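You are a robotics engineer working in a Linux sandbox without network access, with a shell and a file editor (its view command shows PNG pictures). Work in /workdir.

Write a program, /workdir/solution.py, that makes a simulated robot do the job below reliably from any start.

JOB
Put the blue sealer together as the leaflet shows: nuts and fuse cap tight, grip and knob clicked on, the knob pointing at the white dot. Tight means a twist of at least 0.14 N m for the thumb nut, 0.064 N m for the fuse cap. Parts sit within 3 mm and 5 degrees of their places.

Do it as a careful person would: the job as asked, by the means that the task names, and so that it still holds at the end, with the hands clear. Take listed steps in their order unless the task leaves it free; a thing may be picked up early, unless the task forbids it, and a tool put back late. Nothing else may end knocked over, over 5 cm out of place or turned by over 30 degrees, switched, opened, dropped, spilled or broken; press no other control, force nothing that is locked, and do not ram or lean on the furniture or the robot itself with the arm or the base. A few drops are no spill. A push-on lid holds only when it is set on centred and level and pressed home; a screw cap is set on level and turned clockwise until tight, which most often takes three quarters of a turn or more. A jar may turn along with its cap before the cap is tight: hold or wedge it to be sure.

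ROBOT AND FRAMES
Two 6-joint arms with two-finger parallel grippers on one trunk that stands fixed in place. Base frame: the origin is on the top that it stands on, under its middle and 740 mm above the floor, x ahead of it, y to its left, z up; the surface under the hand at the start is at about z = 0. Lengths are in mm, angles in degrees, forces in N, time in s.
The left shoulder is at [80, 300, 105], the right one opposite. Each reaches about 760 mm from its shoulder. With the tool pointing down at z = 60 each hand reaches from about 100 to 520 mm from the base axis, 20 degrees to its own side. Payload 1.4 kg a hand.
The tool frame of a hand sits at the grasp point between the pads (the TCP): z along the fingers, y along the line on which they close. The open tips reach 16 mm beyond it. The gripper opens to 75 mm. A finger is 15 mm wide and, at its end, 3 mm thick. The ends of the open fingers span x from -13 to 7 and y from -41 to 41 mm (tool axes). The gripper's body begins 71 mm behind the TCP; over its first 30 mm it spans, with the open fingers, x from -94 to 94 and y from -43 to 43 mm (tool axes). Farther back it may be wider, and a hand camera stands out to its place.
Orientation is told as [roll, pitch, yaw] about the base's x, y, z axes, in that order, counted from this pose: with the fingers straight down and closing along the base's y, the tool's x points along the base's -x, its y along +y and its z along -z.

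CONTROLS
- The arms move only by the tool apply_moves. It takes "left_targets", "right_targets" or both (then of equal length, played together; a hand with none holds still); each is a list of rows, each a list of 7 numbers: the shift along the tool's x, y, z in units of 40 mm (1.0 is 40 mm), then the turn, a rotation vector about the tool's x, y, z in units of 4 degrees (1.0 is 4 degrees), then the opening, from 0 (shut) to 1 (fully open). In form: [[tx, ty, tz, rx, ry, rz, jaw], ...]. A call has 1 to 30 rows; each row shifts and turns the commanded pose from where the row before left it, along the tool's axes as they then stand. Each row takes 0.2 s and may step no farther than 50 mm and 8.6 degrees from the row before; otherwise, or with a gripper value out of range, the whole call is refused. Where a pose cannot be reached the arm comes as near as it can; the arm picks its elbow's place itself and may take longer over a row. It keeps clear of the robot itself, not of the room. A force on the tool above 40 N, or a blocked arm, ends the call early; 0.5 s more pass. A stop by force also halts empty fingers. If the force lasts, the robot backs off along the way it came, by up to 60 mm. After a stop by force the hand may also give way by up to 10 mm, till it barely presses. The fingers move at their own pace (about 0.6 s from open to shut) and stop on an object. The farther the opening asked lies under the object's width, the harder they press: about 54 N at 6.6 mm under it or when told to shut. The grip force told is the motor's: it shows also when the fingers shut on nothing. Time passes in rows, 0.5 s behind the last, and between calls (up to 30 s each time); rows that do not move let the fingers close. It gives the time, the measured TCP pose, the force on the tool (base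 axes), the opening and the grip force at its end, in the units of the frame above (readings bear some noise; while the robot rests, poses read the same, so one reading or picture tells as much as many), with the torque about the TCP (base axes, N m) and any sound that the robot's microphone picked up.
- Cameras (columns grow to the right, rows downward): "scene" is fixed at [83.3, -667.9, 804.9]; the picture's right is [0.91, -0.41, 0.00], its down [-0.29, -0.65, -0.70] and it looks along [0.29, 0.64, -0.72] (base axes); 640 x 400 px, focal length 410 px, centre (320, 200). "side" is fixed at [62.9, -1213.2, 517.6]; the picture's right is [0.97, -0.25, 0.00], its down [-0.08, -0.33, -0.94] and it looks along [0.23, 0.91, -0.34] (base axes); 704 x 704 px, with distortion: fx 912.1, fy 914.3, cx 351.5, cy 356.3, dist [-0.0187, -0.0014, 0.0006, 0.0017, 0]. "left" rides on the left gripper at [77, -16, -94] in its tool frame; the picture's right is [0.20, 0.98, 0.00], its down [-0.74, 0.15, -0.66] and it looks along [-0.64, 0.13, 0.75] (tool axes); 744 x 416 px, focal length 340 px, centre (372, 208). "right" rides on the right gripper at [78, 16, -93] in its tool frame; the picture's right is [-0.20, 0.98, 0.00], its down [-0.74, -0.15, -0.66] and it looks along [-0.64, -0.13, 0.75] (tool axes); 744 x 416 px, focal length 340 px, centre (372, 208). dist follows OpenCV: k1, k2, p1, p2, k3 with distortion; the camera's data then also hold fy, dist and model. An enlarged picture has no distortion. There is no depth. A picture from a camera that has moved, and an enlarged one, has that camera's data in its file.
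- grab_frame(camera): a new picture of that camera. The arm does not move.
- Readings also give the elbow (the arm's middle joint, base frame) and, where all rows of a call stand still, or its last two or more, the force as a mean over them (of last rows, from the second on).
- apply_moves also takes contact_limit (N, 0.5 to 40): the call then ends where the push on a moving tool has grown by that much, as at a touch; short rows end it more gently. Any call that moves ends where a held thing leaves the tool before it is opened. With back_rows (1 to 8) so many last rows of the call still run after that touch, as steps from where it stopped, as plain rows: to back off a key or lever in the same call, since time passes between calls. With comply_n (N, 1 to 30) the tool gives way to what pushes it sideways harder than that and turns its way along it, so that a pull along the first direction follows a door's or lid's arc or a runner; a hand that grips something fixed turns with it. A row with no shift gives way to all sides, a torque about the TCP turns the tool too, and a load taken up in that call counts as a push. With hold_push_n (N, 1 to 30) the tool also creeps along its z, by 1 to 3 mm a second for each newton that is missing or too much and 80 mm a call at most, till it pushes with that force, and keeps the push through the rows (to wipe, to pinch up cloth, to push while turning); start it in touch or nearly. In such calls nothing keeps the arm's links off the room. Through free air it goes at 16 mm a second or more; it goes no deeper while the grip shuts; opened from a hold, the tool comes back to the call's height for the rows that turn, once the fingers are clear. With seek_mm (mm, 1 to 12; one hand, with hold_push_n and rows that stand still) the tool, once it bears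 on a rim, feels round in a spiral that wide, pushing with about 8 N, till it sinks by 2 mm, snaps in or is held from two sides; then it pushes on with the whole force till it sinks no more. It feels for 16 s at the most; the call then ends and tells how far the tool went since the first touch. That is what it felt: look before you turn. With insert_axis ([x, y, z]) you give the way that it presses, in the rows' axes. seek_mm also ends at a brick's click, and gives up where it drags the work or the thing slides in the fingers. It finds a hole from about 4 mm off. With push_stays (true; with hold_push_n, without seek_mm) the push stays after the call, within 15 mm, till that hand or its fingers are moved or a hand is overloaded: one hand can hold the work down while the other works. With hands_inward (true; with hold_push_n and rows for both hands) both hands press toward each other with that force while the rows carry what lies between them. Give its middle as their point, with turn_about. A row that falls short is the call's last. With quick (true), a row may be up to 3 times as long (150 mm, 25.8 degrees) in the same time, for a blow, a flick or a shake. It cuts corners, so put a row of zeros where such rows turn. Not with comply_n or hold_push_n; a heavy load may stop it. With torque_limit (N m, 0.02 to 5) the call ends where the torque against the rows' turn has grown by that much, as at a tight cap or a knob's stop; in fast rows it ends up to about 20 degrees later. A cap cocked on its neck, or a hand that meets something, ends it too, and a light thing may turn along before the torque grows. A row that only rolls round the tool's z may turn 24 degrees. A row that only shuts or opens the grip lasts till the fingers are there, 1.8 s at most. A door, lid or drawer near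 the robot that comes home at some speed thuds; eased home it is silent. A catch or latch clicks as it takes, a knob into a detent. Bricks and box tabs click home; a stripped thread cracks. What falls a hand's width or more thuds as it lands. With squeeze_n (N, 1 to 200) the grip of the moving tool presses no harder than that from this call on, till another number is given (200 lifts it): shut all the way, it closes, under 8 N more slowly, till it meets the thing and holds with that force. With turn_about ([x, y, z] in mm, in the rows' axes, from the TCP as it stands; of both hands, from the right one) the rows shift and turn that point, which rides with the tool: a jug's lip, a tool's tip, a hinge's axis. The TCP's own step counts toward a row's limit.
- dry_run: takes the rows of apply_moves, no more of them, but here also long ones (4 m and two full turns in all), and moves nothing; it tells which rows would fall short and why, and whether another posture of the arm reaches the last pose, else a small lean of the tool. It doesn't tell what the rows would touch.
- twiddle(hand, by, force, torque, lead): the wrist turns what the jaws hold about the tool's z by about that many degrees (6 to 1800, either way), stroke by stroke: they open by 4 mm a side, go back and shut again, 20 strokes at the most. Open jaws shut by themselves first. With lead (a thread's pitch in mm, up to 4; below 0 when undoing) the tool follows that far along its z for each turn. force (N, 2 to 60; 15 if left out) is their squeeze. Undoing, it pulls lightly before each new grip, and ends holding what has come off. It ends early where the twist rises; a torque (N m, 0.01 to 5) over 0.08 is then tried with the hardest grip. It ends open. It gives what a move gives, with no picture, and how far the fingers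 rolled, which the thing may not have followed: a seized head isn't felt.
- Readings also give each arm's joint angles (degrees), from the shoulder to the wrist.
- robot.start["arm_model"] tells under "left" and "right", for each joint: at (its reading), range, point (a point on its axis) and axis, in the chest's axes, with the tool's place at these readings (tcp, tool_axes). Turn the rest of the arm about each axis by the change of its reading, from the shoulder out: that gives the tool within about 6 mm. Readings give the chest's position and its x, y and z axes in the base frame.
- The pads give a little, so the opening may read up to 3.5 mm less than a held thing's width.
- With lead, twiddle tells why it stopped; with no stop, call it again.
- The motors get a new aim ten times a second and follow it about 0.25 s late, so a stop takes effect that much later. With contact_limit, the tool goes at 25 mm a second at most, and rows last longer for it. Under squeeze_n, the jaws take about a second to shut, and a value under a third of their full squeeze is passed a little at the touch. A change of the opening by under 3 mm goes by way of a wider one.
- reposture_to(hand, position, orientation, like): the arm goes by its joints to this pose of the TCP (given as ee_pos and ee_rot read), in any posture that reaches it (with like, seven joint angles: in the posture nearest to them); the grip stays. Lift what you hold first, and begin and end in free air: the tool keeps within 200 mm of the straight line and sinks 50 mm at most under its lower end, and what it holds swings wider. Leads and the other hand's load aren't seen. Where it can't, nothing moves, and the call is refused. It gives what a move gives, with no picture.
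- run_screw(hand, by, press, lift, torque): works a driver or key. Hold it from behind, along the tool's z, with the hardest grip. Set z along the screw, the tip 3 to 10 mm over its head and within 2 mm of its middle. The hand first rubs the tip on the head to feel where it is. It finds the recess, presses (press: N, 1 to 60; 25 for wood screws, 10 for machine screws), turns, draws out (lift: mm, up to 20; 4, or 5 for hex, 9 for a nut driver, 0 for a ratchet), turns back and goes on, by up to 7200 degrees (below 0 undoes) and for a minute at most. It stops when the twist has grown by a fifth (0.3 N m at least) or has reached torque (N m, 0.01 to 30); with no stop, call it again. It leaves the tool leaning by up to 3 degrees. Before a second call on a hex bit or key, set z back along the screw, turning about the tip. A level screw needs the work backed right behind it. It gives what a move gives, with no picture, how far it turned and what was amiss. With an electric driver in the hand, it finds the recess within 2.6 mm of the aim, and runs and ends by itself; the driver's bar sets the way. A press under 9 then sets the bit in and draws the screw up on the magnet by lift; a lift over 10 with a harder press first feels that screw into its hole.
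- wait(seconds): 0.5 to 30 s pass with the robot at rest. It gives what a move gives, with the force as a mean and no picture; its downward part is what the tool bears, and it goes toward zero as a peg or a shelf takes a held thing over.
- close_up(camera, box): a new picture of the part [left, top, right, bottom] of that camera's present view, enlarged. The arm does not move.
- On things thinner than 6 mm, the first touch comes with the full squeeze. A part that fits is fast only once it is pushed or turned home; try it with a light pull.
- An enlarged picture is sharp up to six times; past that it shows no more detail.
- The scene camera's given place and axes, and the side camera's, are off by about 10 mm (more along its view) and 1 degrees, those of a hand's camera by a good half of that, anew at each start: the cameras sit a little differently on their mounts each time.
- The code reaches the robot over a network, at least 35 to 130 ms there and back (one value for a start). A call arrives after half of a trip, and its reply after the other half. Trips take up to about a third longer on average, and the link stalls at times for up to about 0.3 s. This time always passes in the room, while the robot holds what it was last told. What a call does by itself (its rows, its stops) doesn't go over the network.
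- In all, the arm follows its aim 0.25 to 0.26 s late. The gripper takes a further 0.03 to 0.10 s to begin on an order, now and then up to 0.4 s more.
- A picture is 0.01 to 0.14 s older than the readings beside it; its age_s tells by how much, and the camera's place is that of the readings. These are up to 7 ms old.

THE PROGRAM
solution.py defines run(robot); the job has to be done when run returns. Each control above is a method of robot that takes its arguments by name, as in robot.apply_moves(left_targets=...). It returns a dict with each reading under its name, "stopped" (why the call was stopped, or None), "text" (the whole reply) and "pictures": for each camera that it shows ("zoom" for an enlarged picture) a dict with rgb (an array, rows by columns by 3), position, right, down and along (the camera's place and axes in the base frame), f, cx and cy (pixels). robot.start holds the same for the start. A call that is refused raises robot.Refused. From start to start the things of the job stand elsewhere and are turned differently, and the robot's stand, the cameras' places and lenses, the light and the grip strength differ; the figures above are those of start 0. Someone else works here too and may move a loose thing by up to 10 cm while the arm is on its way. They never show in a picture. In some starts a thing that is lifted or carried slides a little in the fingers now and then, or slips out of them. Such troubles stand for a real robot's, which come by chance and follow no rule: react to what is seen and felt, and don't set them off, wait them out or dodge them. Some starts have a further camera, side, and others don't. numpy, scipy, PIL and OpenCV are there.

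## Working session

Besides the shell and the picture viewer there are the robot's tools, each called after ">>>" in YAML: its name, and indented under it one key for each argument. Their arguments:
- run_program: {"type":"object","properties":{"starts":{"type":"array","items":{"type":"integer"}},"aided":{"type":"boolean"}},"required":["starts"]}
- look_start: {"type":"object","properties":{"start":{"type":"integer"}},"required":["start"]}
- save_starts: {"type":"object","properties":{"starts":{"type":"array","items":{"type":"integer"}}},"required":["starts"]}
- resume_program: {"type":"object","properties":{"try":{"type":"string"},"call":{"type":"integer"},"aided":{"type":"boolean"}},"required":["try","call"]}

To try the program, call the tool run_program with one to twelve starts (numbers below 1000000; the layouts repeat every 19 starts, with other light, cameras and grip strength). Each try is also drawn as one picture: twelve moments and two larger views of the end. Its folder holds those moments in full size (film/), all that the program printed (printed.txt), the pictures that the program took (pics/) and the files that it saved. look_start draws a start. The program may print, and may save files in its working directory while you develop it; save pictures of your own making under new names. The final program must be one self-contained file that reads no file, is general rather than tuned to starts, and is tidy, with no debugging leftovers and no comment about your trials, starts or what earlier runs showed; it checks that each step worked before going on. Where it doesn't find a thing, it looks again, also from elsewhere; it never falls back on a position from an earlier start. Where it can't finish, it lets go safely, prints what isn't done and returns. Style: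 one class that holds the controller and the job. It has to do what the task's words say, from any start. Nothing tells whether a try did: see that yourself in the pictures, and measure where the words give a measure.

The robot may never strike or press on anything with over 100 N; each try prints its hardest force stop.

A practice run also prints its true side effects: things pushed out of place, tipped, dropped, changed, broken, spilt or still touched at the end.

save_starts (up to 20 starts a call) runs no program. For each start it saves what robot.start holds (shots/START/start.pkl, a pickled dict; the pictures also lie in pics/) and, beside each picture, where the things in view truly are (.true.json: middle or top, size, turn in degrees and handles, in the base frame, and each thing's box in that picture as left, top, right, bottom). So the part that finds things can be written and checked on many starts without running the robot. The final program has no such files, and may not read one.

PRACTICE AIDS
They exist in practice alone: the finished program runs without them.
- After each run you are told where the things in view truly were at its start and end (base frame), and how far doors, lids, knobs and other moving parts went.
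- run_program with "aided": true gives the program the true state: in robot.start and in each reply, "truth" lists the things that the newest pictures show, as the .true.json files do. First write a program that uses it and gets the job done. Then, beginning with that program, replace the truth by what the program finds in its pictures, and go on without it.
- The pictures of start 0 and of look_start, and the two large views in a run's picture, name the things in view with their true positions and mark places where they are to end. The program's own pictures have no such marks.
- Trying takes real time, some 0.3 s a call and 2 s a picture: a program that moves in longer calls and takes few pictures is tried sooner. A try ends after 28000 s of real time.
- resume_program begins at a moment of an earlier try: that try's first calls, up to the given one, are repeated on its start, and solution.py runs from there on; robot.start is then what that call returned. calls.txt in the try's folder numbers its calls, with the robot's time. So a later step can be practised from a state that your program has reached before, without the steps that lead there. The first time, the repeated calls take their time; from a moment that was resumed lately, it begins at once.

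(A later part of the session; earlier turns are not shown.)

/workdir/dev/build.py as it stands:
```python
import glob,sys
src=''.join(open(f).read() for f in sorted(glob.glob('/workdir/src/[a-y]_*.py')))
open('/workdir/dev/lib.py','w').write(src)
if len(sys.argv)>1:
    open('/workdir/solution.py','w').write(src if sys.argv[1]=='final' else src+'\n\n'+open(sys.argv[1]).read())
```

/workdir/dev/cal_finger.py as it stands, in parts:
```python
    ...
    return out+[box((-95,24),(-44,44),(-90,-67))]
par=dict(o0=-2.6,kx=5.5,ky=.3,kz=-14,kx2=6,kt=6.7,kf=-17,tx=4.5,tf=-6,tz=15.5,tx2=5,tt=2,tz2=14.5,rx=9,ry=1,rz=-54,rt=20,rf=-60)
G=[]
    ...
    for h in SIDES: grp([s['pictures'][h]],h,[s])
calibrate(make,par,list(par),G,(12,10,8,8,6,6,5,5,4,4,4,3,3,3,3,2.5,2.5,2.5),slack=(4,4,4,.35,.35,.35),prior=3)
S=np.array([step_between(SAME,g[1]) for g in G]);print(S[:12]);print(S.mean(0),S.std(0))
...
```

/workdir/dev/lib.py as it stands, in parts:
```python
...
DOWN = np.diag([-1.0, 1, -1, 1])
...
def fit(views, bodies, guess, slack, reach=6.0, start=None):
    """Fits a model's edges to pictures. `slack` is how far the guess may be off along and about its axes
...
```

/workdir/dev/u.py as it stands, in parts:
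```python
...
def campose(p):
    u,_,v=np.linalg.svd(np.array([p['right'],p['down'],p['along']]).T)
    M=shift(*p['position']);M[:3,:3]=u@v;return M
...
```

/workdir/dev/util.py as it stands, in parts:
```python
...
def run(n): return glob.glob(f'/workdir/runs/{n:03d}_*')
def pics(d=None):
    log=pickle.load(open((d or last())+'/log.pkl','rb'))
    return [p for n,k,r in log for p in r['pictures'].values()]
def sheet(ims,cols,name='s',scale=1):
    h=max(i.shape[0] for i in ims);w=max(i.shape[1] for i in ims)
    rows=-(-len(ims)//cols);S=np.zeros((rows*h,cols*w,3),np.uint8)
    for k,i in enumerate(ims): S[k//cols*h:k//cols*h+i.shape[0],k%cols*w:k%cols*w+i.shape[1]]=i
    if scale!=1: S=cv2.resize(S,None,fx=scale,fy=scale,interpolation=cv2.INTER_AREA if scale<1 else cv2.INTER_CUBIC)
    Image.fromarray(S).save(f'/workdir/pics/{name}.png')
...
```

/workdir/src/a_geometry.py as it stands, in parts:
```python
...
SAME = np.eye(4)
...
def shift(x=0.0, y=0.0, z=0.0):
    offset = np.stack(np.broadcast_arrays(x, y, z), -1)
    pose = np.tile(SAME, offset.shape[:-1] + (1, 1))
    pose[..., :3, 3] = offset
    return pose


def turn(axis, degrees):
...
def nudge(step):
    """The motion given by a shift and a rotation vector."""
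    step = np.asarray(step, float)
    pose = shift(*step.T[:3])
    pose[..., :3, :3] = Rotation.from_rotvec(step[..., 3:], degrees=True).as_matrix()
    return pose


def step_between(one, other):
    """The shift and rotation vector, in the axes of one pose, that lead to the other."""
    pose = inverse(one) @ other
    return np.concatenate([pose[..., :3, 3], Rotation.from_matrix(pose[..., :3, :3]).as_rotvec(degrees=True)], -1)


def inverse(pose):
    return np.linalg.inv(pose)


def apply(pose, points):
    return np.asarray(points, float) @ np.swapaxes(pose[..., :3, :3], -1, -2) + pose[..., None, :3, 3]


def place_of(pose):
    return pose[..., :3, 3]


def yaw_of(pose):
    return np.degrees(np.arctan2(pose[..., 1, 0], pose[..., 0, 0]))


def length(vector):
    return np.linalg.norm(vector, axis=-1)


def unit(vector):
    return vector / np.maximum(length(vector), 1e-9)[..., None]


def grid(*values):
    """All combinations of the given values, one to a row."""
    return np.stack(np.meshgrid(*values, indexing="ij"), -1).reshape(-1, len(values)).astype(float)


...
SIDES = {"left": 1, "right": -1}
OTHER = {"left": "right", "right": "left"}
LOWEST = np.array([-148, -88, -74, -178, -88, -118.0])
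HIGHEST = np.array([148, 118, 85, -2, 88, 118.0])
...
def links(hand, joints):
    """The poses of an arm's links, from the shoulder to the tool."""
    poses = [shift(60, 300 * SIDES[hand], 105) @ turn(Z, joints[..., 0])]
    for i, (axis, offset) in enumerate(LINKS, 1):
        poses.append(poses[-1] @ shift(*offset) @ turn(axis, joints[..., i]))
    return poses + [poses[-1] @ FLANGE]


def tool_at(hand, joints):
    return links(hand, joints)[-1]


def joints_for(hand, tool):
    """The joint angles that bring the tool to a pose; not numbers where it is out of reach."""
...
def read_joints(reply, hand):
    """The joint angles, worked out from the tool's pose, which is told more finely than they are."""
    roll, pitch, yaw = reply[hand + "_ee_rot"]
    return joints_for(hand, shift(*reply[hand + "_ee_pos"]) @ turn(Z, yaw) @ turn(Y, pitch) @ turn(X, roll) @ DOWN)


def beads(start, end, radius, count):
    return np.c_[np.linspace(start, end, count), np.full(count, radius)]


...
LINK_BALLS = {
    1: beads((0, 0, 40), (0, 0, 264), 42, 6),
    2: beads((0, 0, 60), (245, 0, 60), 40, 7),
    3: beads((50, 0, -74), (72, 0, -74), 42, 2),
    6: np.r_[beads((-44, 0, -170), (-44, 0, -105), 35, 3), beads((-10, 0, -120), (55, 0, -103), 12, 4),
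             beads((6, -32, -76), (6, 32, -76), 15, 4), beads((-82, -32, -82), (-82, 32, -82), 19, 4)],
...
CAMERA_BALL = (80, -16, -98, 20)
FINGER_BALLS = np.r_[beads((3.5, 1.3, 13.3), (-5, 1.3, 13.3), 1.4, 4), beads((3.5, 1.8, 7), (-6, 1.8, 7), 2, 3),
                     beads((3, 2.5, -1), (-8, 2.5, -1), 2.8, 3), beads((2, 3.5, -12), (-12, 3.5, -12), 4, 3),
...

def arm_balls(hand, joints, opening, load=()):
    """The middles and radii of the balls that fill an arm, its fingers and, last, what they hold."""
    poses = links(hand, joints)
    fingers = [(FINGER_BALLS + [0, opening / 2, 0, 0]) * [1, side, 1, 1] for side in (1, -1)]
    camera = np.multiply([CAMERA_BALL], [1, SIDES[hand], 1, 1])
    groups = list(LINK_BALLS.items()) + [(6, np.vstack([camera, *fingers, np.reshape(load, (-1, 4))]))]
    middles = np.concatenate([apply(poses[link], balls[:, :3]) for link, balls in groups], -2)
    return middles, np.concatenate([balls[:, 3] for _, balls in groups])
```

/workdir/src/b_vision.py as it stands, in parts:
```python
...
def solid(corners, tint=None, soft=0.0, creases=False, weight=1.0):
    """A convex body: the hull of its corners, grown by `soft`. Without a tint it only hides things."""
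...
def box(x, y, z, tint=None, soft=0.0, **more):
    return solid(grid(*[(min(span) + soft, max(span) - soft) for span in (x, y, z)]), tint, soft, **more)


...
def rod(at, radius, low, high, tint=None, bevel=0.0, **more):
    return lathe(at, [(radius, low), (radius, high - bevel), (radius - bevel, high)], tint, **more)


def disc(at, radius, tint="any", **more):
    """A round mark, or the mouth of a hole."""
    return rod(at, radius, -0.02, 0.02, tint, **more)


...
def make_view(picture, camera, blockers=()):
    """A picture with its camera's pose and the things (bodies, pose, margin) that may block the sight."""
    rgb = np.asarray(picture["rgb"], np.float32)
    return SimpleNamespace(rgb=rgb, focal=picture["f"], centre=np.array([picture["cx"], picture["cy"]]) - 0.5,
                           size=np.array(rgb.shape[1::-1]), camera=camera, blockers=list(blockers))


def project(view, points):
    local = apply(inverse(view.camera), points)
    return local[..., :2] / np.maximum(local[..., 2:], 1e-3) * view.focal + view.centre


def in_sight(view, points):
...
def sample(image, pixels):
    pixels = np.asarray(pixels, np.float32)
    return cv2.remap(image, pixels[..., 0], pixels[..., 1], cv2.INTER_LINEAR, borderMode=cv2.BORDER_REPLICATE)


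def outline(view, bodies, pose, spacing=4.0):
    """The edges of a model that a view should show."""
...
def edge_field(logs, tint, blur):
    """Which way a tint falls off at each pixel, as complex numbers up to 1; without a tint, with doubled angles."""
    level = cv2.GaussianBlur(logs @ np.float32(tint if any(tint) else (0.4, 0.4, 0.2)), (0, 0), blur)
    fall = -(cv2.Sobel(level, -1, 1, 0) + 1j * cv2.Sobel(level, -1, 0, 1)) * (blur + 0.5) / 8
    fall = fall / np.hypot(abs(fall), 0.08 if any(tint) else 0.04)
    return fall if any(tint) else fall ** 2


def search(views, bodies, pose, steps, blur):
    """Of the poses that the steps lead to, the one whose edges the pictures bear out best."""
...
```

View /workdir/pics/s.png

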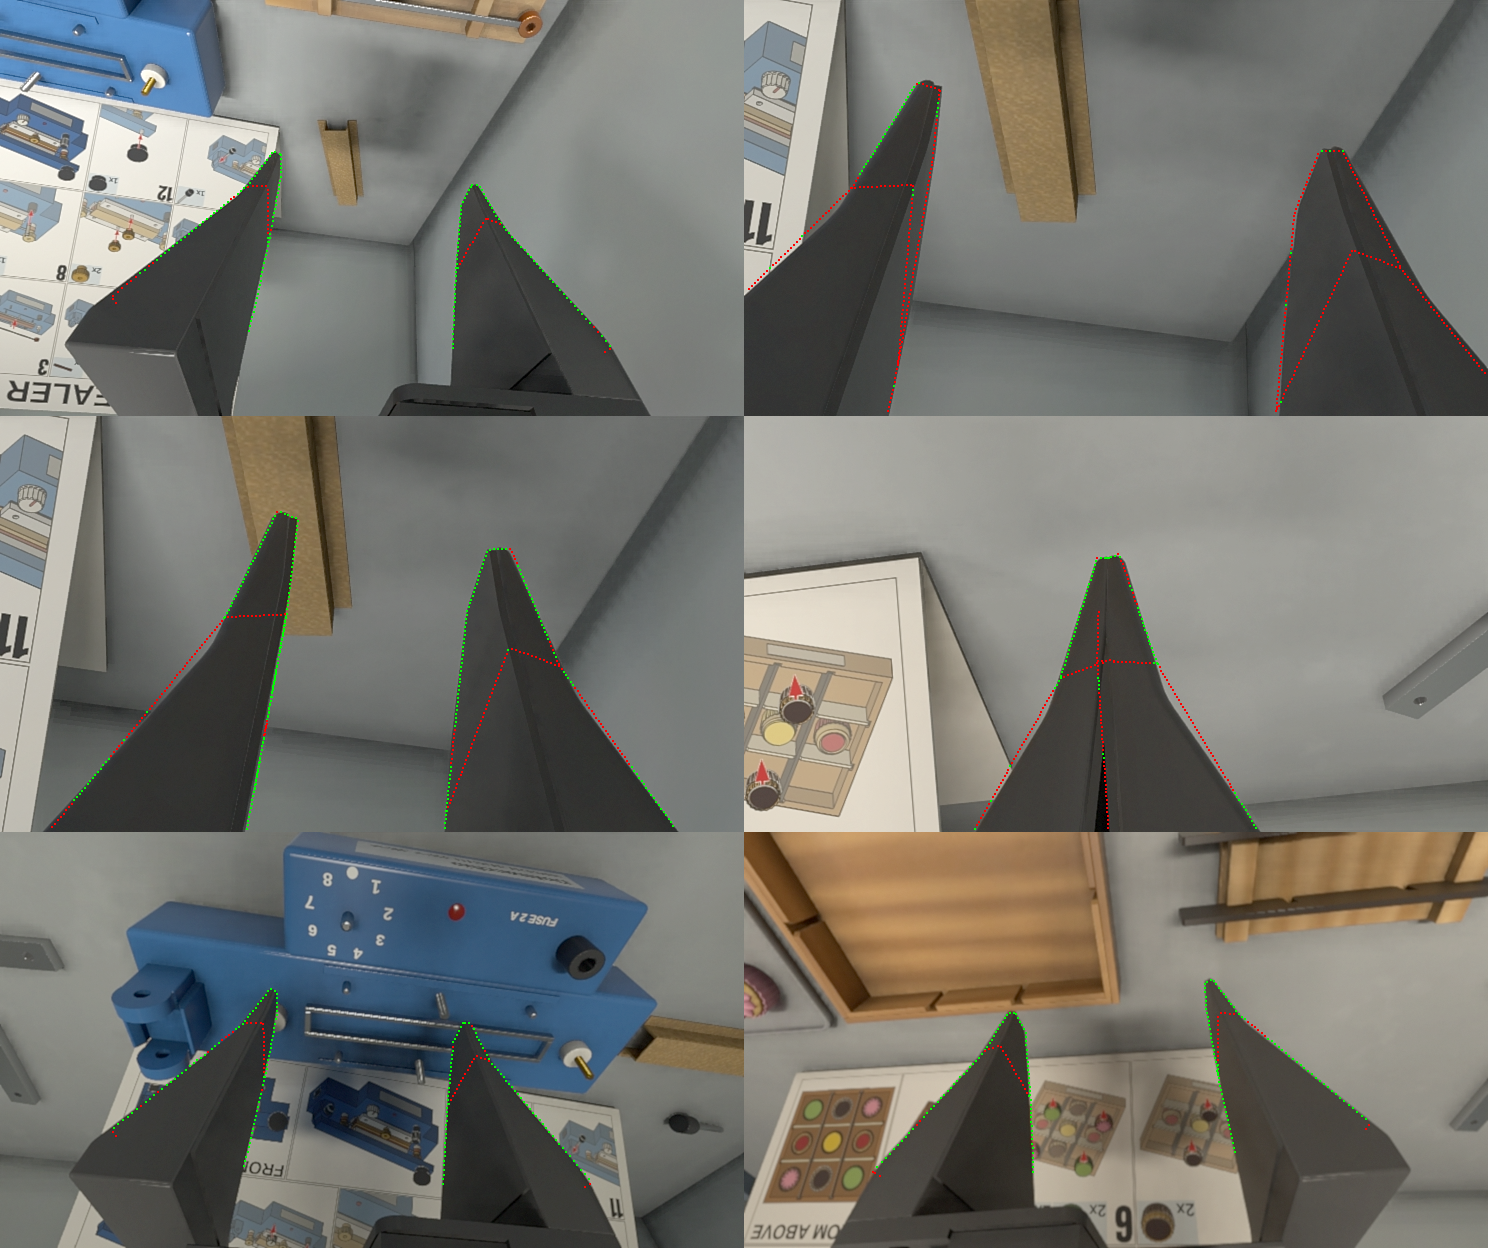

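```bash
cd /workdir/dev; sed -i "s/calibrate(make,par,list(par),G/calibrate(make,par,[k for k in par if k not in ('kz','rz','tx','tz')],G/; s/kz=-14,/kz=-13,/; s/tx=4.5,tf=-6,tz=15.5/tx=5,tf=-6,tz=15.2/; s/rz=-54/rz=-52/" cal_finger.py; time python cal_finger.py
```

```text
o0=-2.07(0.04) kx=9.62(0.10) ky=0.11(0.02) kx2=7.09(0.05) kt=7.35(0.03) kf=-26.13(0.09) tf=-3.55(0.10) tx2=6.75(0.06) tt=2.74(0.02) tz2=13.87(0.10) rx=8.15(0.08) ry=3.25(0.09) rt=22.62(0.08) rf=-61.54(0.34)
scores [0.67 0.57 0.77 0.75 0.77 0.78 0.75 0.76 0.75 0.76 0.75 0.73 0.75 0.77 0.77 0.77 0.76 0.76 0.75 0.77 0.78 0.77 0.74 0.77 0.76 0.77 0.76 0.76 0.76 0.78 0.74 0.76 0.72
 0.78 0.74 0.77 0.75 0.78 0.75 0.77]
[[ -5.47  -0.42   0.87  -0.29   0.27  -0.44]
 [ -2.1    2.24   1.31   0.05  -0.32  -0.72]
 [-11.03   1.28   0.99  -0.14  -0.34   0.37]
 [  3.35   0.34  -6.73  -0.41  -0.15  -0.08]
 [ -1.84   2.49   0.92   0.24  -0.24  -0.1 ]
 [ -5.92  -0.75   0.68  -0.2    0.12  -0.22]
 [ -1.68   0.94   0.46  -0.09   0.19  -0.  ]
 [  2.4    2.86  -0.12   0.28   0.5   -0.49]
 [ -6.36  -0.51   2.83  -0.27   0.31   0.04]
 [ -0.89  -3.28   2.61  -0.68   0.31   0.15]
 [ -1.61  -1.95   4.61  -0.03   0.3   -0.12]
 [ 13.01  -4.85  -3.18  -0.46   0.25   0.36]]
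[-1.19 -0.63  1.16 -0.04  0.17 -0.05] [5.23 3.06 5.22 0.3  0.26 0.26]
real	1m6.289s
user	0m46.059s
sys	0m19.987s
```

View /workdir/pics/s.png

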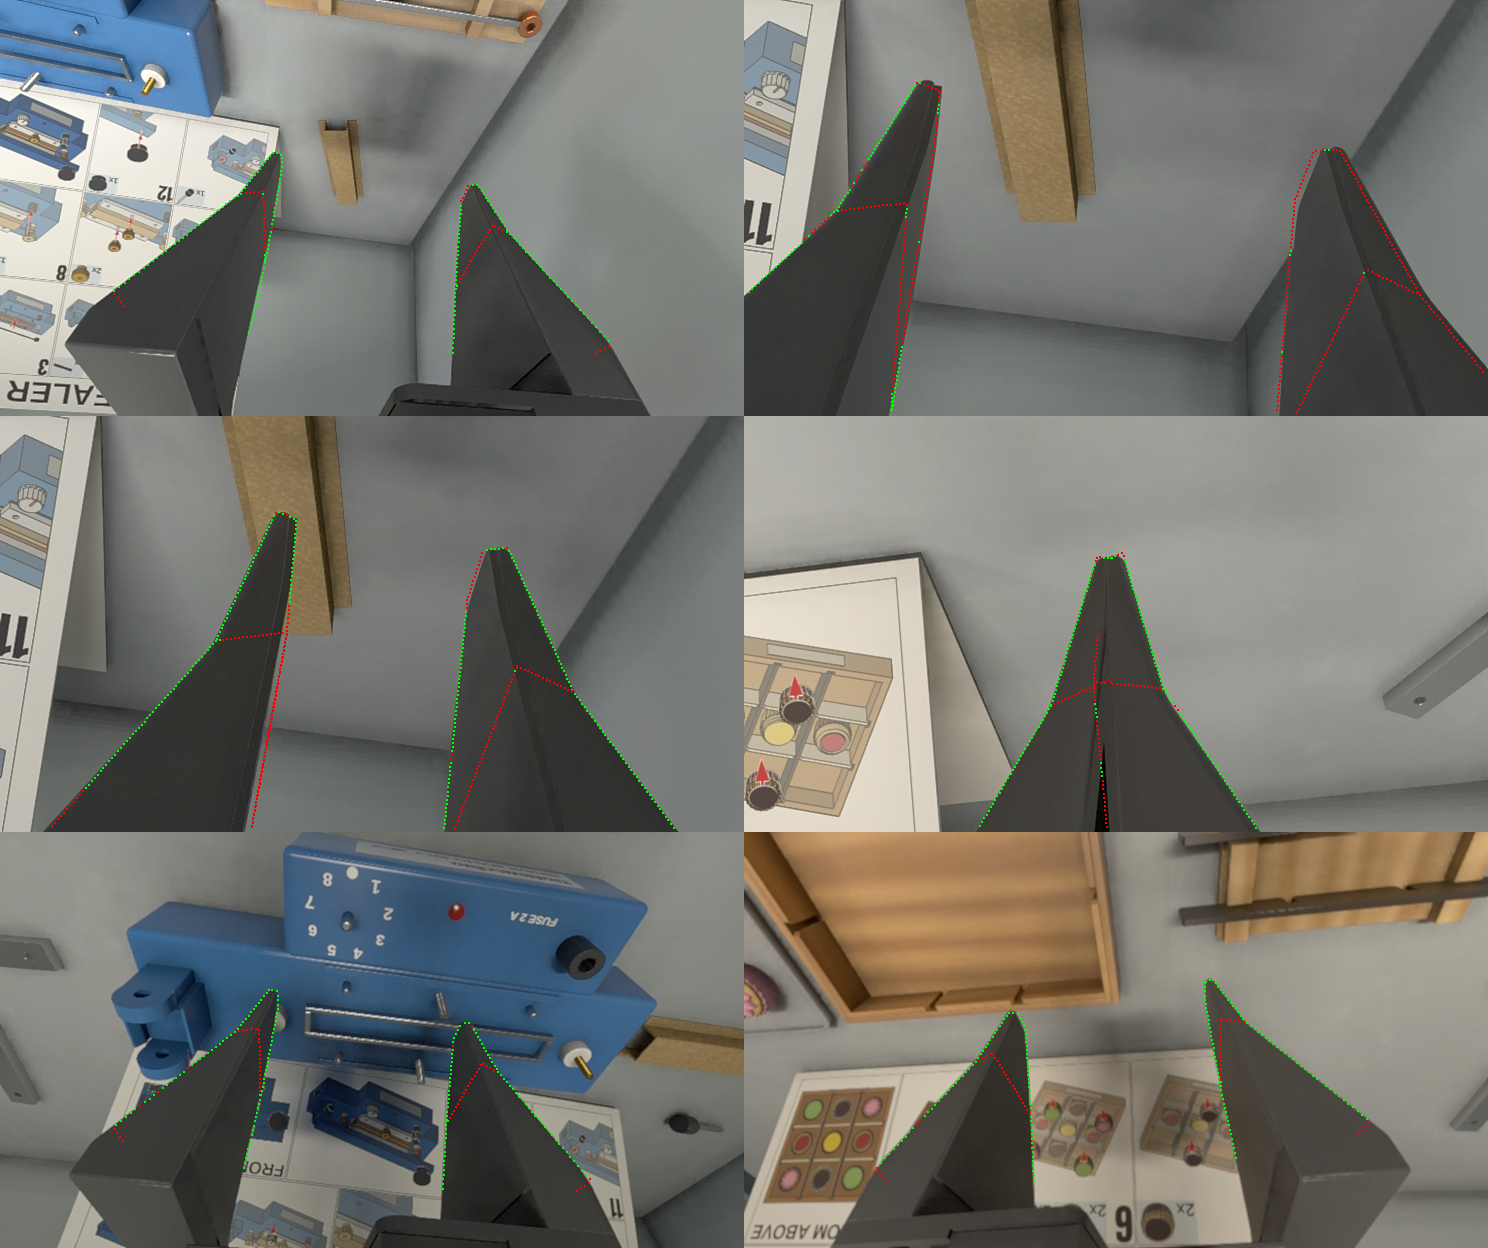

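```bash
cd /workdir/src && python - <<'EOF'
s=open('a_geometry.py').read()
i=s.index('FINGER_BALLS =');j=s.index('def arm_balls')
s=s[:i]+'''FINGER_BALLS = np.r_[beads((4, 1.4, 15), (-4, 1.4, 15), 1.4, 4), beads((4.5, 2, 9), (-8, 2, 9), 2, 4),
                     beads((4.5, 2.6, 1), (-14, 2.6, 1), 2.6, 4), beads((4, 3.6, -10), (-22, 3.6, -10), 3.6, 4),
                     beads((2, 6, -24), (-32, 5, -24), 6, 4), beads((0, 10, -42), (-48, 7, -42), 9, 4),
                     beads((-2, 12, -60), (-88, 6, -62), 12, 5)]


'''+s[j:]
open('a_geometry.py','w').write(s)
EOF
cat >> b_vision.py <<'EOF'

def scan(views, bodies, rest, area, period, count):
    """The likeliest places on the table for a model that lies as `rest` says, with their scores.
    The pictures are laid flat at the height of its outline, which is then tried at every place and turn."""
    above = SimpleNamespace(camera=shift(0, 0, 3000) @ turn(X, 180), focal=3000, centre=np.array([500, 500]),
                            size=np.array([1000, 1000]), blockers=[])
    edges = outline(above, bodies, rest, 2)
    points = apply(rest, edges.points)
    level, radius = np.median(points[:, 2]), length(points[:, :2]).max()
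    scale = max(1.5, radius / 36)
    near = abs(points[:, 2] - level) < 12
    spots, normals = points[near, :2] @ [1, 1j] / scale, edges.normals[near] @ [1, -1j]
    tints, weights = edges.tints[near], edges.weights[near] / edges.weights[near].sum()
    xs, ys = (np.arange(*span, scale) for span in area)
    cells = grid(ys, xs, [level])[:, [1, 0, 2]].reshape(len(ys), len(xs), 3)
    flats = []
    for view in views:
        coarse = cells[::4, ::4]
        steep = unit(place_of(view.camera) - coarse)[..., 2].clip(0) ** 2 / length(place_of(view.camera) - coarse)
        worth = cv2.erode(in_sight(view, coarse.reshape(-1, 3)).reshape(steep.shape) * steep, np.ones((2, 2)))
        if worth.any():
            flats.append((np.log(sample(view.rgb, project(view, cells)) + 8), cv2.resize(worth, (len(xs), len(ys)))))
    if not flats:
        return []
    total = sum(worth for _, worth in flats) + 1e-5
    fields = {tuple(tint): sum(edge_field(logs, tint, 0.9) * worth for logs, worth in flats) / total
              for tint in np.unique(tints, axis=0)}
    half = int(radius / scale) + 2
    best, yaws = np.zeros(total.shape), np.zeros(total.shape)
    for yaw in np.arange(0, period, np.degrees(2 * scale / radius)):
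        spin, score = np.exp(1j * np.radians(yaw)), 0
        for tint, field in fields.items():
            some = (tints == tint).all(1)
            at = (spots[some] * spin).round() + half * (1 + 1j)
            stamp = np.zeros((2 * half + 1,) * 2, complex)
            np.add.at(stamp, (at.imag.astype(int), at.real.astype(int)), weights[some] * (normals[some] * spin) ** (1 if any(tint) else 2))
            score = score + sum(cv2.filter2D(np.float32(part(field)), -1, np.float32(part(stamp)), borderType=cv2.BORDER_CONSTANT)
                                for part in (np.real, np.imag))
        best, yaws = np.maximum(best, score), np.where(score > best, yaw, yaws)
    peaks = np.argwhere((best == cv2.dilate(best, np.ones((half // 2 + 5,) * 2))) & (best > 0.1))
    peaks = sorted(map(tuple, peaks), key=lambda peak: -best[peak])[:count]
    return [(shift(*cells[peak][:2]) @ turn(Z, yaws[peak]) @ rest, best[peak]) for peak in peaks]

EOF
cat > c_models.py <<'EOF'

# ---------------------------------------------------------------- models

def hand_bodies(opening):
    """The fingers and the gripper's body in the tool's frame."""
    tip = [(3.8, 0, 16.3), (-4.7, 0, 16.3), (5.55, 2.75, 15), (-4.7, 2.75, 15)]
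    knee = [(8.4, 0.1, -11.9), (5.9, 7.35, -11.9), (-27.3, 0.1, -11.9), (-27.3, 6.35, -11.9)]
    root = [(6.95, 3.25, -50.9), (6.95, 22.6, -50.9), (-62.7, 3.25, -50.9), (-62.7, 12, -50.9)]
    slide = [(x, y, z) for x, wide in ((9, 24), (-95, 12)) for y in (1.5, wide) for z in (-53, -72)]
    bodies = [box((-95, 24), (-46, 46), (-90, -67))]
    for side in (1, -1):
        for corners, tint in ((tip + knee, "black"), (knee + root, "black"), (slide, None)):
            bodies.append(solid(np.add(corners, (0, opening / 2, 0)) * (1, side, 1), tint))
    return bodies


def base_bodies():
    """The sealer's base. Origin: on its top, midway between the terminals; x to the hinge, y to the back."""
    bodies = [box((-125, 165), (-40, 39.9), (-47.5, 0), "blue", 4.3), box((-85, 85.9), (-88, -30), (-47.5, 0), "blue", 4.3),
              box((-73, 73), (-9.6, 9.6), (0, 4)), rod((-58, -62, 0), 7.95, 0, 16, "unblue", 0.3),
              disc((-58, -62, 16), 3.75), rod((55, -62, 0), 2.95, 0, 11.5, "any", 1),
              disc((55, -82, 0), 2.5, "white"), disc((5, -72, 0.3), 4, "red")]
    for side in (-1, 1):
        cheek = [(145 + 12 * np.cos(a), y * side, 27.7 + 12 * np.sin(a)) for a in np.linspace(0, np.pi, 19) for y in (15, 23)]
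        bodies += [rod((92 * side, 0, 0), 7.9, 0, 8, "white", 0.4), rod((92 * side, 0, 0), 2.4, 8, 24.4, "brass", 0.7),
                   rod((0, 25.5 * side, 0), 2.4, 0, 18.6, "any", 0.7),
                   rod((52 * side, 25.5, 0), 2.4, 0, 6.2, "any", 1), rod((52 * side, -25.5, 0), 2.4, 0, 6.2, "any", 1),
                   box((145 + 12 * side, 145 + 15.5 * side), (-15, 15), (0, 27)),
                   solid(cheek + [(x, y * side, 0) for x in (133, 157) for y in (15, 23)], "any", creases=True),
                   disc((145, 15 * side, 27.7), 3.5, axis=Y), disc((145, 23 * side, 27.7), 3.5, axis=Y)]
    return bodies


BASE, BASE_HEIGHT = base_bodies(), 50
LINK_BODIES = {1: [box((-38, 38), (-38, 38), (-20, 300))], 2: [box((-35, 280), (-38, 38), (-35, 98))],
               3: [box((-35, 105), (-38, 38), (-110, 0))], 6: [box((-98, 98), (-62, 62), (-200, 16))]}
STAND = [box((-55, 55), (-55, 55), (0, 900))] + [box((15, 105), (y - 45, y + 45), (0, 140)) for y in (-300, 300)]

EOF
cat > d_job.py <<'EOF'

# ---------------------------------------------------------------- the job

FULL_OPENING = 75.0
ROW_MM, ROW_DEGREES = 42.0, 7.5


class Setback(Exception):
    """A step did not work out and has to be tried anew."""


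class SealerAssembly:
    """Drives both arms through the assembly."""

    def __init__(self, robot):
        self.robot, self.reply = robot, robot.start
        self.random = np.random.default_rng(1)
        self.aim = {hand: tool_at(hand, read_joints(self.reply, hand)) for hand in SIDES}
        self.jaw = dict.fromkeys(SIDES, FULL_OPENING)
        self.offsets = {hand: np.zeros(6) for hand in SIDES}
        self.mount = {hand: self.told_mount(hand) for hand in SIDES}
        self.load = dict.fromkeys(SIDES)
        self.base, self.parts, self.fixtures = None, [], []
        self.limits = np.array([(-200, -390, 90), (570, 390, 800)], float)

    # -------- state

    def told_mount(self, hand):
        picture = self.robot.start["pictures"][hand]
        camera = shift(*picture["position"])
        camera[:3, :3] = Rotation.from_matrix(np.transpose([picture[k] for k in ("right", "down", "along")])).as_matrix()
        return inverse(self.aim[hand]) @ camera

    def joints(self, hand):
        return read_joints(self.reply, hand) + self.offsets[hand]

    def tool(self, hand):
        return tool_at(hand, self.joints(hand))

    def opening(self, hand):
        return self.reply[hand + "_grip_width"]

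    def call(self, control, **arguments):
        try:
            reply = getattr(self.robot, control)(**arguments)
        except self.robot.Refused as refusal:
            raise Setback(f"{control} was refused: {refusal}") from refusal
        if "left_ee_pos" in reply:
            self.reply = reply
        return reply

    # -------- what is in the way

    def things(self, without=()):
        """The bodies and pose of everything that stands in the room."""
        parts = [(part.kind.bodies, part.pose) for part in self.parts
                 if part.pose is not None and not any(part is other for other in (*without, *self.load.values()))]
        return [(STAND, SAME)] + self.fixtures + parts + ([] if self.base is None else [(BASE, self.base)])

    def clearance(self, hand, joints, opening=None, load=(), without=()):
        """How far the arm, in each of the given postures, stays from everything; below zero where it can't be there."""
        joints = np.atleast_2d(joints)
        read = joints - self.offsets[hand]
        within = ((read > LOWEST + 1.5) & (read < HIGHEST - 1.5)).all(1)
        middles, radii = arm_balls(hand, joints[within], self.opening(hand) if opening is None else opening, load)
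        gaps = np.minimum(middles - self.limits[0], self.limits[1] - middles).min(2) - radii
        upper_arm = len(LINK_BALLS[1])
        gaps[:, :upper_arm] = np.inf
        for bodies, pose in self.things(without):
            spheres = np.array([body.middle for body in bodies]), np.array([length(body.half) for body in bodies])
            local = apply(inverse(pose), middles.reshape(-1, 3)).reshape(middles.shape)
            near = length(local - spheres[0][0]) - radii < (length(spheres[0] - spheres[0][0]) + spheres[1]).max() + 30
            near[:, :upper_arm] = False
            points, gap = local[near], gaps[near]
            for body in bodies:
                beyond = abs(points - body.middle) - body.half
                gap = np.minimum(gap, length(beyond.clip(0)) + beyond.max(1).clip(None, 0) - radii[near.nonzero()[1]])
            gaps[near] = gap
        others, sizes = arm_balls(OTHER[hand], self.joints(OTHER[hand]), FULL_OPENING)
        big = radii > 8
        for other, size in zip(others[sizes > 8], sizes[sizes > 8]):
            gaps[:, big] = np.minimum(gaps[:, big], length(middles[:, big] - other) - radii[big] - size - 25)
        hand_part = slice(upper_arm + len(LINK_BALLS[2]) + len(LINK_BALLS[3]), None)
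        for i in range(upper_arm + 4):
            gaps[:, hand_part] = np.minimum(gaps[:, hand_part], length(middles[:, hand_part] - middles[:, i:i + 1]) - radii[hand_part] - radii[i])
        result = np.full(len(joints), -np.inf)
        result[within] = gaps.min(1)
        return result

    def load_balls(self, hand):
        part = self.load[hand]
        return () if part is None else np.c_[apply(part.in_hand, part.kind.balls[:, :3]), part.kind.balls[:, 3]]

    # -------- moving

    def play(self, hand, poses, **options):
        """Commands the tool through poses (as the robot reads them), in rows as long as may be."""
        rows = []
        for pose in poses:
            step = step_between(self.aim[hand], pose)
            count = int(max(length(step[:3]) / (ROW_MM + 6), length(step[3:]) / (ROW_DEGREES + 0.8))) + 1
            for waypoint in self.aim[hand] @ nudge(np.outer(np.arange(1, count + 1) / count, step)):
                rows.append([*map(float, step_between(self.aim[hand], waypoint) / [40, 40, 40, 4, 4, 4]), self.jaw[hand] / FULL_OPENING])
                self.aim[hand] = waypoint
        for first in range(0, len(rows), 30):
            reply = self.call("apply_moves", **{hand + "_targets": rows[first:first + 30]}, **options)
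            if reply["stopped"] or any("out of reach" in key for key in reply):
                self.aim[hand] = tool_at(hand, read_joints(reply, hand))
                return reply["stopped"] or "out of reach"
        return None

    def route(self, hand, goal):
        """Postures that lead to the goal, straight or by way of another, as clear of things as its ends allow."""
        start, load = self.joints(hand), self.load_balls(hand)
        opening = max(self.opening(hand), self.jaw[hand])
        ends = self.clearance(hand, [start, goal], opening, load)
        needed = np.minimum(15, np.minimum(np.nan_to_num(ends[0], neginf=-1e9) - 2 + np.arange(33), ends[1] - 2 + np.arange(33)[::-1]))
        spread = np.linspace(0, 1, 60)[:, None] ** 1.5 * [25, 45, 45, 40, 30, 30]
        vias = (start + goal) / 2 + self.random.normal(size=spread.shape) * spread - np.outer(np.linspace(0, 1, 60), [0, 25, 5, -10, 0, 0])
        for via in vias.clip(LOWEST + 8, HIGHEST - 8) if False else np.vstack([vias[:1], vias[1:].clip(LOWEST + 8, HIGHEST - 8)]):
            path = np.vstack([np.linspace(start, via, 17)[:-1], np.linspace(via, goal, 17)])
            if (self.clearance(hand, path, opening, load) >= needed)[1:].all():
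                return path
        raise Setback("there is no free way")

    def go(self, hand, goal):
        """Moves through free air to a posture."""
        path = self.route(hand, goal)
        fine = np.vstack([np.linspace(a, b, 6)[1:] for a, b in zip(path, path[1:])])
        poses = tool_at(hand, fine - self.offsets[hand])
        steps = step_between(poses[:-1], poses[1:])
        effort = np.cumsum(np.maximum(length(steps[:, :3]) / ROW_MM, length(steps[:, 3:]) / ROW_DEGREES))
        marks = np.searchsorted(effort, np.linspace(0, effort[-1], int(effort[-1]) + 2)[1:-1])
        stopped = self.play(hand, [*poses[marks + 1], poses[-1]])
        if stopped:
            raise Setback(f"the {hand} arm was stopped: {stopped}")

    # -------- looking

    def blockers(self, hand, tool, opening, without=()):
        """What may block the sight of a hand's camera."""
        other = links(OTHER[hand], self.joints(OTHER[hand]))
        own = links(hand, joints_for(hand, tool))
        return ([(hand_bodies(opening), tool, 1.0), (LINK_BODIES[1], own[1], 0)]
                + [(bodies, other[link], 0) for link, bodies in LINK_BODIES.items()])

    def look(self, hand, at=None):
        """A new picture from a hand's camera, enlarged round the given points."""
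        camera = self.tool(hand) @ self.mount[hand]
        if at is None:
            picture = self.call("grab_frame", camera=hand)["pictures"][hand]
        else:
            whole = make_view(self.robot.start["pictures"][hand], camera)
            pixels = project(whole, at).clip(0, whole.size)
            half = whole.size / 2 * np.clip((np.ptp(pixels, axis=0) / whole.size).max(), 0.25, 1)
            middle = ((pixels.min(0) + pixels.max(0)) / 2).clip(half, whole.size - half)
            picture = self.call("close_up", camera=hand, box=[round(x) for x in (*middle - half, *middle + half)])["pictures"]["zoom"]
            axes = [np.array([p[k] for k in ("right", "down", "along")]) for p in (self.robot.start["pictures"][hand], picture)]
        view = make_view(picture, camera, self.blockers(hand, self.tool(hand), self.opening(hand)))
        view.hand, view.read = hand, read_joints(self.reply, hand)
        return view

EOF
cd ../dev; python - <<'EOF'
from util import *
from rob import *
P=pics(run(6)[0])
for i in (16,17): print({k:v for k,v in P[i].items() if k not in('rgb','r')})
EOF
```

```text
{'position': array([302.1, 487. , 215.3]), 'right': array([-0.79  ,  0.6112, -0.0475]), 'down': array([0.4104, 0.5849, 0.6997]), 'along': array([ 0.4554,  0.5333, -0.7129]), 'f': 340.2, 'cx': 372.0, 'cy': 208.0, 'age_s': 0.045, 'tag': 'fuse_wide'}
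{'position': array([302.1, 487. , 215.3]), 'right': array([-0.79  ,  0.6112, -0.0475]), 'down': array([0.4105, 0.585 , 0.6996]), 'along': array([ 0.4553,  0.5332, -0.713 ]), 'f': 1339.4, 'cx': 126.0, 'cy': 741.4, 'age_s': 0.031, 'tag': 'fuse'}
```

```bash
cd /workdir/src && python - <<'EOF'
s=open('d_job.py').read()
s=s.replace('''            axes = [np.array([p[k] for k in ("right", "down", "along")]) for p in (self.robot.start["pictures"][hand], picture)]
''','')
s=s.replace("for via in vias.clip(LOWEST + 8, HIGHEST - 8) if False else np.vstack([vias[:1], vias[1:].clip(LOWEST + 8, HIGHEST - 8)]):","for via in np.vstack([vias[:1], vias[1:].clip(LOWEST + 8, HIGHEST - 8)]):")
s=s.replace('''ROW_MM, ROW_DEGREES = 42.0, 7.5
''','''ROW_MM, ROW_DEGREES = 42.0, 7.5
PARKED = np.array([0, -45, 15, -10, 0, 0.0])
''')
s=s.replace('''        self.limits =''','''        self.survey_views = []
        self.limits =''')
s+='''    def park(self, hand):
        if abs(self.joints(hand) - PARKED).max() > 8:
            self.go(hand, PARKED)

    def vantage(self, hand, points, distance, worth=None, unlike=()):
        """A posture from which a hand's camera sees the points well, and how well it sees each.
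        Postures far from those in `unlike` are preferred."""
        count = 2500
        worth = np.ones(len(points)) if worth is None else worth
        lens = make_view(self.robot.start["pictures"][hand], self.mount[hand], [(hand_bodies(self.jaw[hand]), SAME, 4.0)])
        pixels = grid(np.arange(4, lens.size[0], 8), np.arange(4, lens.size[1], 8))
        rays = np.c_[(pixels - lens.centre) / lens.focal, np.ones(len(pixels))]
        free = np.pad(in_sight(lens, apply(lens.camera, 400 * rays)).reshape(lens.size // 8), 1)
        aims = points[self.random.choice(len(points), count, p=worth / worth.sum())]
        azimuth = np.degrees(np.arctan2(aims[:, 1] - 300 * SIDES[hand], aims[:, 0] - 60))
        pitch, lean, roll, right, down, far = self.random.uniform(
            (-60, -45, -112, -0.5, -0.5, distance[0]), (15, 45, 112, 0.5, -0.1, distance[1]), (count, 6)).T
        tools = turn(Z, azimuth) @ turn(Y, pitch) @ turn(X, lean) @ turn(Z, roll) @ DOWN
        sights = unit(np.c_[right, down, np.ones(count)]) * far[:, None]
        tools = shift(*(aims - apply(tools @ lens.camera, sights[:, None])[:, 0]).T) @ tools
        joints = joints_for(hand, tools)
        reached = ((joints > LOWEST + 8) & (joints < HIGHEST - 8)).all(1)
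        joints, cameras = joints[reached], tools[reached] @ lens.camera
        local = apply(inverse(cameras), points)
        u, v = np.moveaxis(((local[..., :2] / local[..., 2:].clip(1) * lens.focal + lens.centre) // 8 + 1).clip(0, np.array(free.shape) - 1).astype(int), -1, 0)
        steep = (cameras[:, None, 2, 3] - points[:, 2]) / length(local)
        quality = free[u, v] * ((steep - 0.4) / 0.4).clip(0, 1) * (distance[1] / length(local)).clip(0, 1) ** 2
        liking = 1 - abs(joints - self.joints(hand)).max(1) / 900
        if len(unlike):
            liking = np.min([length((joints - other) * [1, 1, 1, 1, 1, 0.5]).clip(0, 70) for other in unlike], 0)
        ranked = np.argsort(-(quality @ worth) * liking)[:150]
        ranked = ranked[self.clearance(hand, joints[ranked], self.jaw[hand], self.load_balls(hand)) > 20][:10]
        if not len(ranked):
            raise Setback("there is no place to look from")
        for i in ranked:
            tool = tool_at(hand, joints[i])
            lens.camera = cameras[i]
            lens.blockers = self.blockers(hand, tool, self.jaw[hand])[1:] + [(*thing, 0) for thing in [(STAND, SAME), *self.fixtures]]
            quality[i] *= in_sight(lens, points)
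        best = max(ranked, key=lambda i: quality[i] @ worth * liking[i])
        return joints[best], quality[best]

    # -------- calibration

    def calibrate_mount(self, hand):
        """Finds where a hand's camera sits from the way it sees the fingers."""
        fingers = hand_bodies(self.opening(hand))
        tips = [(x, y, z) for x, z in ((0, 28), (0, -25)) for y in (-52, 52)]
        views = [self.look(hand), self.look(hand, apply(self.tool(hand), tips))]
        for view in views:
            view.camera, view.blockers = self.mount[hand], []
        shifts = grid(*[np.arange(-18, 18.1, 1.5)] * 3, [0], [0], [0])
        tool, score = fit(views, fingers, SAME, (6, 6, 6, 0.35, 0.35, 0.35), 10, search(views[:1], fingers, SAME, shifts, 2.5))
        if score < 0.4:
            raise Setback("the fingers were not made out")
        self.mount[hand] = inverse(tool) @ self.mount[hand]

    def locate_base(self, view):
        """The base's pose in a picture, wherever it stands, or None."""
        slack = (40, 40, 40, 6, 6, 6)
        if self.base is not None:
            pose, score = fit([view], BASE, self.base, slack, 8)
            if score > 0.65:
                return pose
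        found = []
        for guess, _ in scan([view], BASE, shift(z=BASE_HEIGHT), ((50, 700), (-600, 700)), 360, 3):
            steps = grid(*[np.arange(-6, 7, 3)] * 2, np.arange(-30, 31, 7.5), [-4, 0, 4], [-4, 0, 4], [-2, 0, 2])
            toward = apply(inverse(guess), [place_of(view.camera)])[0]
            steps[:, :2] += steps[:, 2:3] * toward[:2] / toward[2]
            found.append(fit([view], BASE, guess, slack, 10, search([view], BASE, guess, steps, 2.5)))
        pose, score = max(found, key=lambda result: result[1], default=(None, 0))
        return pose if score > 0.55 else None

    def calibrate_arms(self, sightings, mounts):
        """Finds the joints' offsets, the mounts and the base's pose that explain the sightings of the base best."""
        def unpack(values):
            return (dict(zip(SIDES, values[:12].reshape(2, 6))),
                    {hand: nudge(step) @ mounts[hand] for hand, step in zip(SIDES, values[12:24].reshape(2, 6))},
                    shift(values[24], values[25], BASE_HEIGHT) @ turn(Z, values[26]))

        def misfit(values):
            offsets, mount, base = unpack(values)
            seen = np.array([tool_at(hand, read + offsets[hand]) @ mount[hand] @ pose for hand, read, pose in sightings])
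            return np.r_[(step_between(base, seen) / [1, 1, 1, 0.25, 0.25, 0.15]).ravel(), values[:12] / 2.5,
                         values[12:24] / np.tile([0.5, 0.3, 0.5, 0.35, 0.35, 0.35], 2)]

        values = np.r_[self.offsets["left"], self.offsets["right"], np.zeros(12), self.base[:2, 3], yaw_of(self.base)]
        self.offsets, self.mount, self.base = unpack(least_squares(misfit, values, loss="soft_l1", f_scale=2).x)

    def calibrate(self):
        """Finds the base and looks at it from several postures of each arm."""
        for hand in SIDES:
            self.play(hand, [shift(z=25) @ self.aim[hand]])
            self.park(hand)
            self.calibrate_mount(hand)
        mounts, sightings = dict(self.mount), []
        table = grid(np.arange(250, 500, 40), np.arange(-300, 420, 40), [BASE_HEIGHT])
        unseen = np.ones(len(table))
        for hand in SIDES:
            tried = []
            while sum(sighting[0] == hand for sighting in sightings) < 5:
                if len(tried) > 12:
                    raise Setback("the base was not found")
                if self.base is None:
                    joints, quality = self.vantage(hand, table, (300, 450), unseen)
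                    unseen *= 1 - 0.9 * quality
                else:
                    top = apply(self.base, grid([-125, -60, 20, 90, 160], [-85, -40, 0, 40], [0]))
                    joints, _ = self.vantage(hand, top, (180, 400), unlike=tried)
                tried.append(joints)
                self.go(hand, joints)
                view = self.look(hand)
                pose = self.locate_base(view)
                if pose is not None:
                    self.base = pose if self.base is None else self.base
                    sightings.append((hand, view.read, inverse(view.camera) @ pose))
                    self.calibrate_arms(sightings, mounts)
                self.survey_views.append(view)
            self.park(hand)

'''
open('d_job.py','w').write(s)
EOF
cd ../dev; cat > harness.py <<'EOF'
import pickle, time, traceback
np.set_printoptions(precision=1, suppress=True, linewidth=170)
class Tap:
    def __init__(s, robot): s.robot = robot; s.start = robot.start; s.Refused = robot.Refused; s.n = 0; s.log = []; s.spent = {}
    def __getattr__(s, name):
        def f(**k):
            t = time.time(); r = getattr(s.robot, name)(**k); s.n += 1
            s.spent[name] = s.spent.get(name, 0) + time.time() - t
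            s.log.append((name, k, {a: b for a, b in r.items() if a not in ('pictures',)}))
            return r
        return f
class Dev(SealerAssembly):
    views = []
    def look(s, *a, **k):
        v = super().look(*a, **k); s.views.append(v); v.n = s.robot.n; return v
    def dump(s):
        out = []
        for v in s.views:
            w = SimpleNamespace(**vars(v)); w.rgb = cv2.imencode('.png', v.rgb.astype(np.uint8))[1]; out.append(w)
        pickle.dump(dict(views=out, log=s.robot.log, offsets=s.offsets, mount=s.mount, base=s.base, start={k: v for k, v in s.robot.start.items()}), open('dev.pkl', 'wb'))
def run(robot):
    s = Dev(Tap(robot)); t = time.time()
    try: experiment(s)
    except Exception: traceback.print_exc()
    print('real', round(time.time() - t), {k: round(v) for k, v in s.robot.spent.items()}, 'calls', s.robot.n, 'from', time.strftime('%X', time.localtime(t)))
    s.dump()
EOF
cat > x1.py <<'EOF'
def experiment(s):
    s.calibrate()
    print(s.offsets, place_of(s.base), yaw_of(s.base))
    y = s.base[1, 3]
    s.limits[1, 1] = max(390, y + 340); s.limits[0, 1] = -600
    table = grid(np.arange(40, 680, 30), np.arange(y - 480, y + 440, 30), [0]); unseen = np.ones(len(table))
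    for hand in ('right', 'left'):
        mine = (table[:, 1] * SIDES[hand] > -120)
        for i in range(5):
            if (unseen * mine).sum() < 10: break
            j, q = s.vantage(hand, table, (300, 430), unseen * mine + 1e-6)
            s.go(hand, j); s.look(hand); unseen *= 1 - .8 * q
            print(hand, j, round(unseen.mean(), 2), s.joints(hand) - j)
        s.park(hand)
    h = 'left'
    for i in range(2):
        s.play(h, [s.aim[h] @ shift(20, 10, 10)])
        M = tool_at(h, read_joints(s.reply, h)); t = s.reply['time']
        s.call('reposture_to', hand=h, position=s.reply[h + '_ee_pos'], orientation=s.reply[h + '_ee_rot'])
        print('repost', step_between(M, tool_at(h, read_joints(s.reply, h))), s.reply['time'] - t)
    print(s.call('dry_run', left_targets=[[0, 0, 1, 0, 0, 0, 1]])['text'])
EOF
cat > mk.sh <<'EOF'
cd /workdir/dev; cat harness.py "$@" > /tmp/x.py; python build.py /tmp/x.py; python -m py_compile /workdir/solution.py
EOF
sh mk.sh x1.py
cat > t1.py <<'EOF'
from u import *
class R: start=start(0)
s=SealerAssembly(R)
ims=[]
for i in (0,3):
    st=start(i);p=st['pictures']['side'];v=make_view(p,campose(p));im=(255*(v.rgb/255)**.7).astype(np.uint8);im=cv2.resize(im,None,fx=2,fy=2)
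    c,r=arm_balls('right',read_joints(st,'right'),75)
    for q,d,rr in zip(project(v,c),apply(inverse(v.camera),c)[:,2],r): cv2.circle(im,tuple((q*2).astype(int)),int(2*rr*v.focal/d),(255,0,0))
    ims.append(im[150:950,400:1200])
sheet(ims,2)
t=time.time();print(s.clearance('left',[s.joints('left'),PARKED]),time.time()-t)
table = grid(np.arange(250, 500, 40), np.arange(-300, 420, 40), [BASE_HEIGHT])
t=time.time();j,q=s.vantage('left',table,(300,450));print(j,q.mean(),time.time()-t);t=time.time();s.route('left',j);print(time.time()-t)
P=pics(rundir(6)[0]);p=P[22];v=make_view(p,campose(p));v.blockers=[(hand_bodies(75),v.camera@inverse(s.mount['left']),5)]
t=time.time();B=s.locate_base(v);print(B,time.time()-t)
EOF
python t1.py
```

```text
[ 8.92 23.32] 0.004704952239990234
[-20.14   9.39  -0.37 -33.79 -57.7   62.22] 0.3962718152650999 0.11487770080566406
0.03276658058166504
None 13.061680316925049
```

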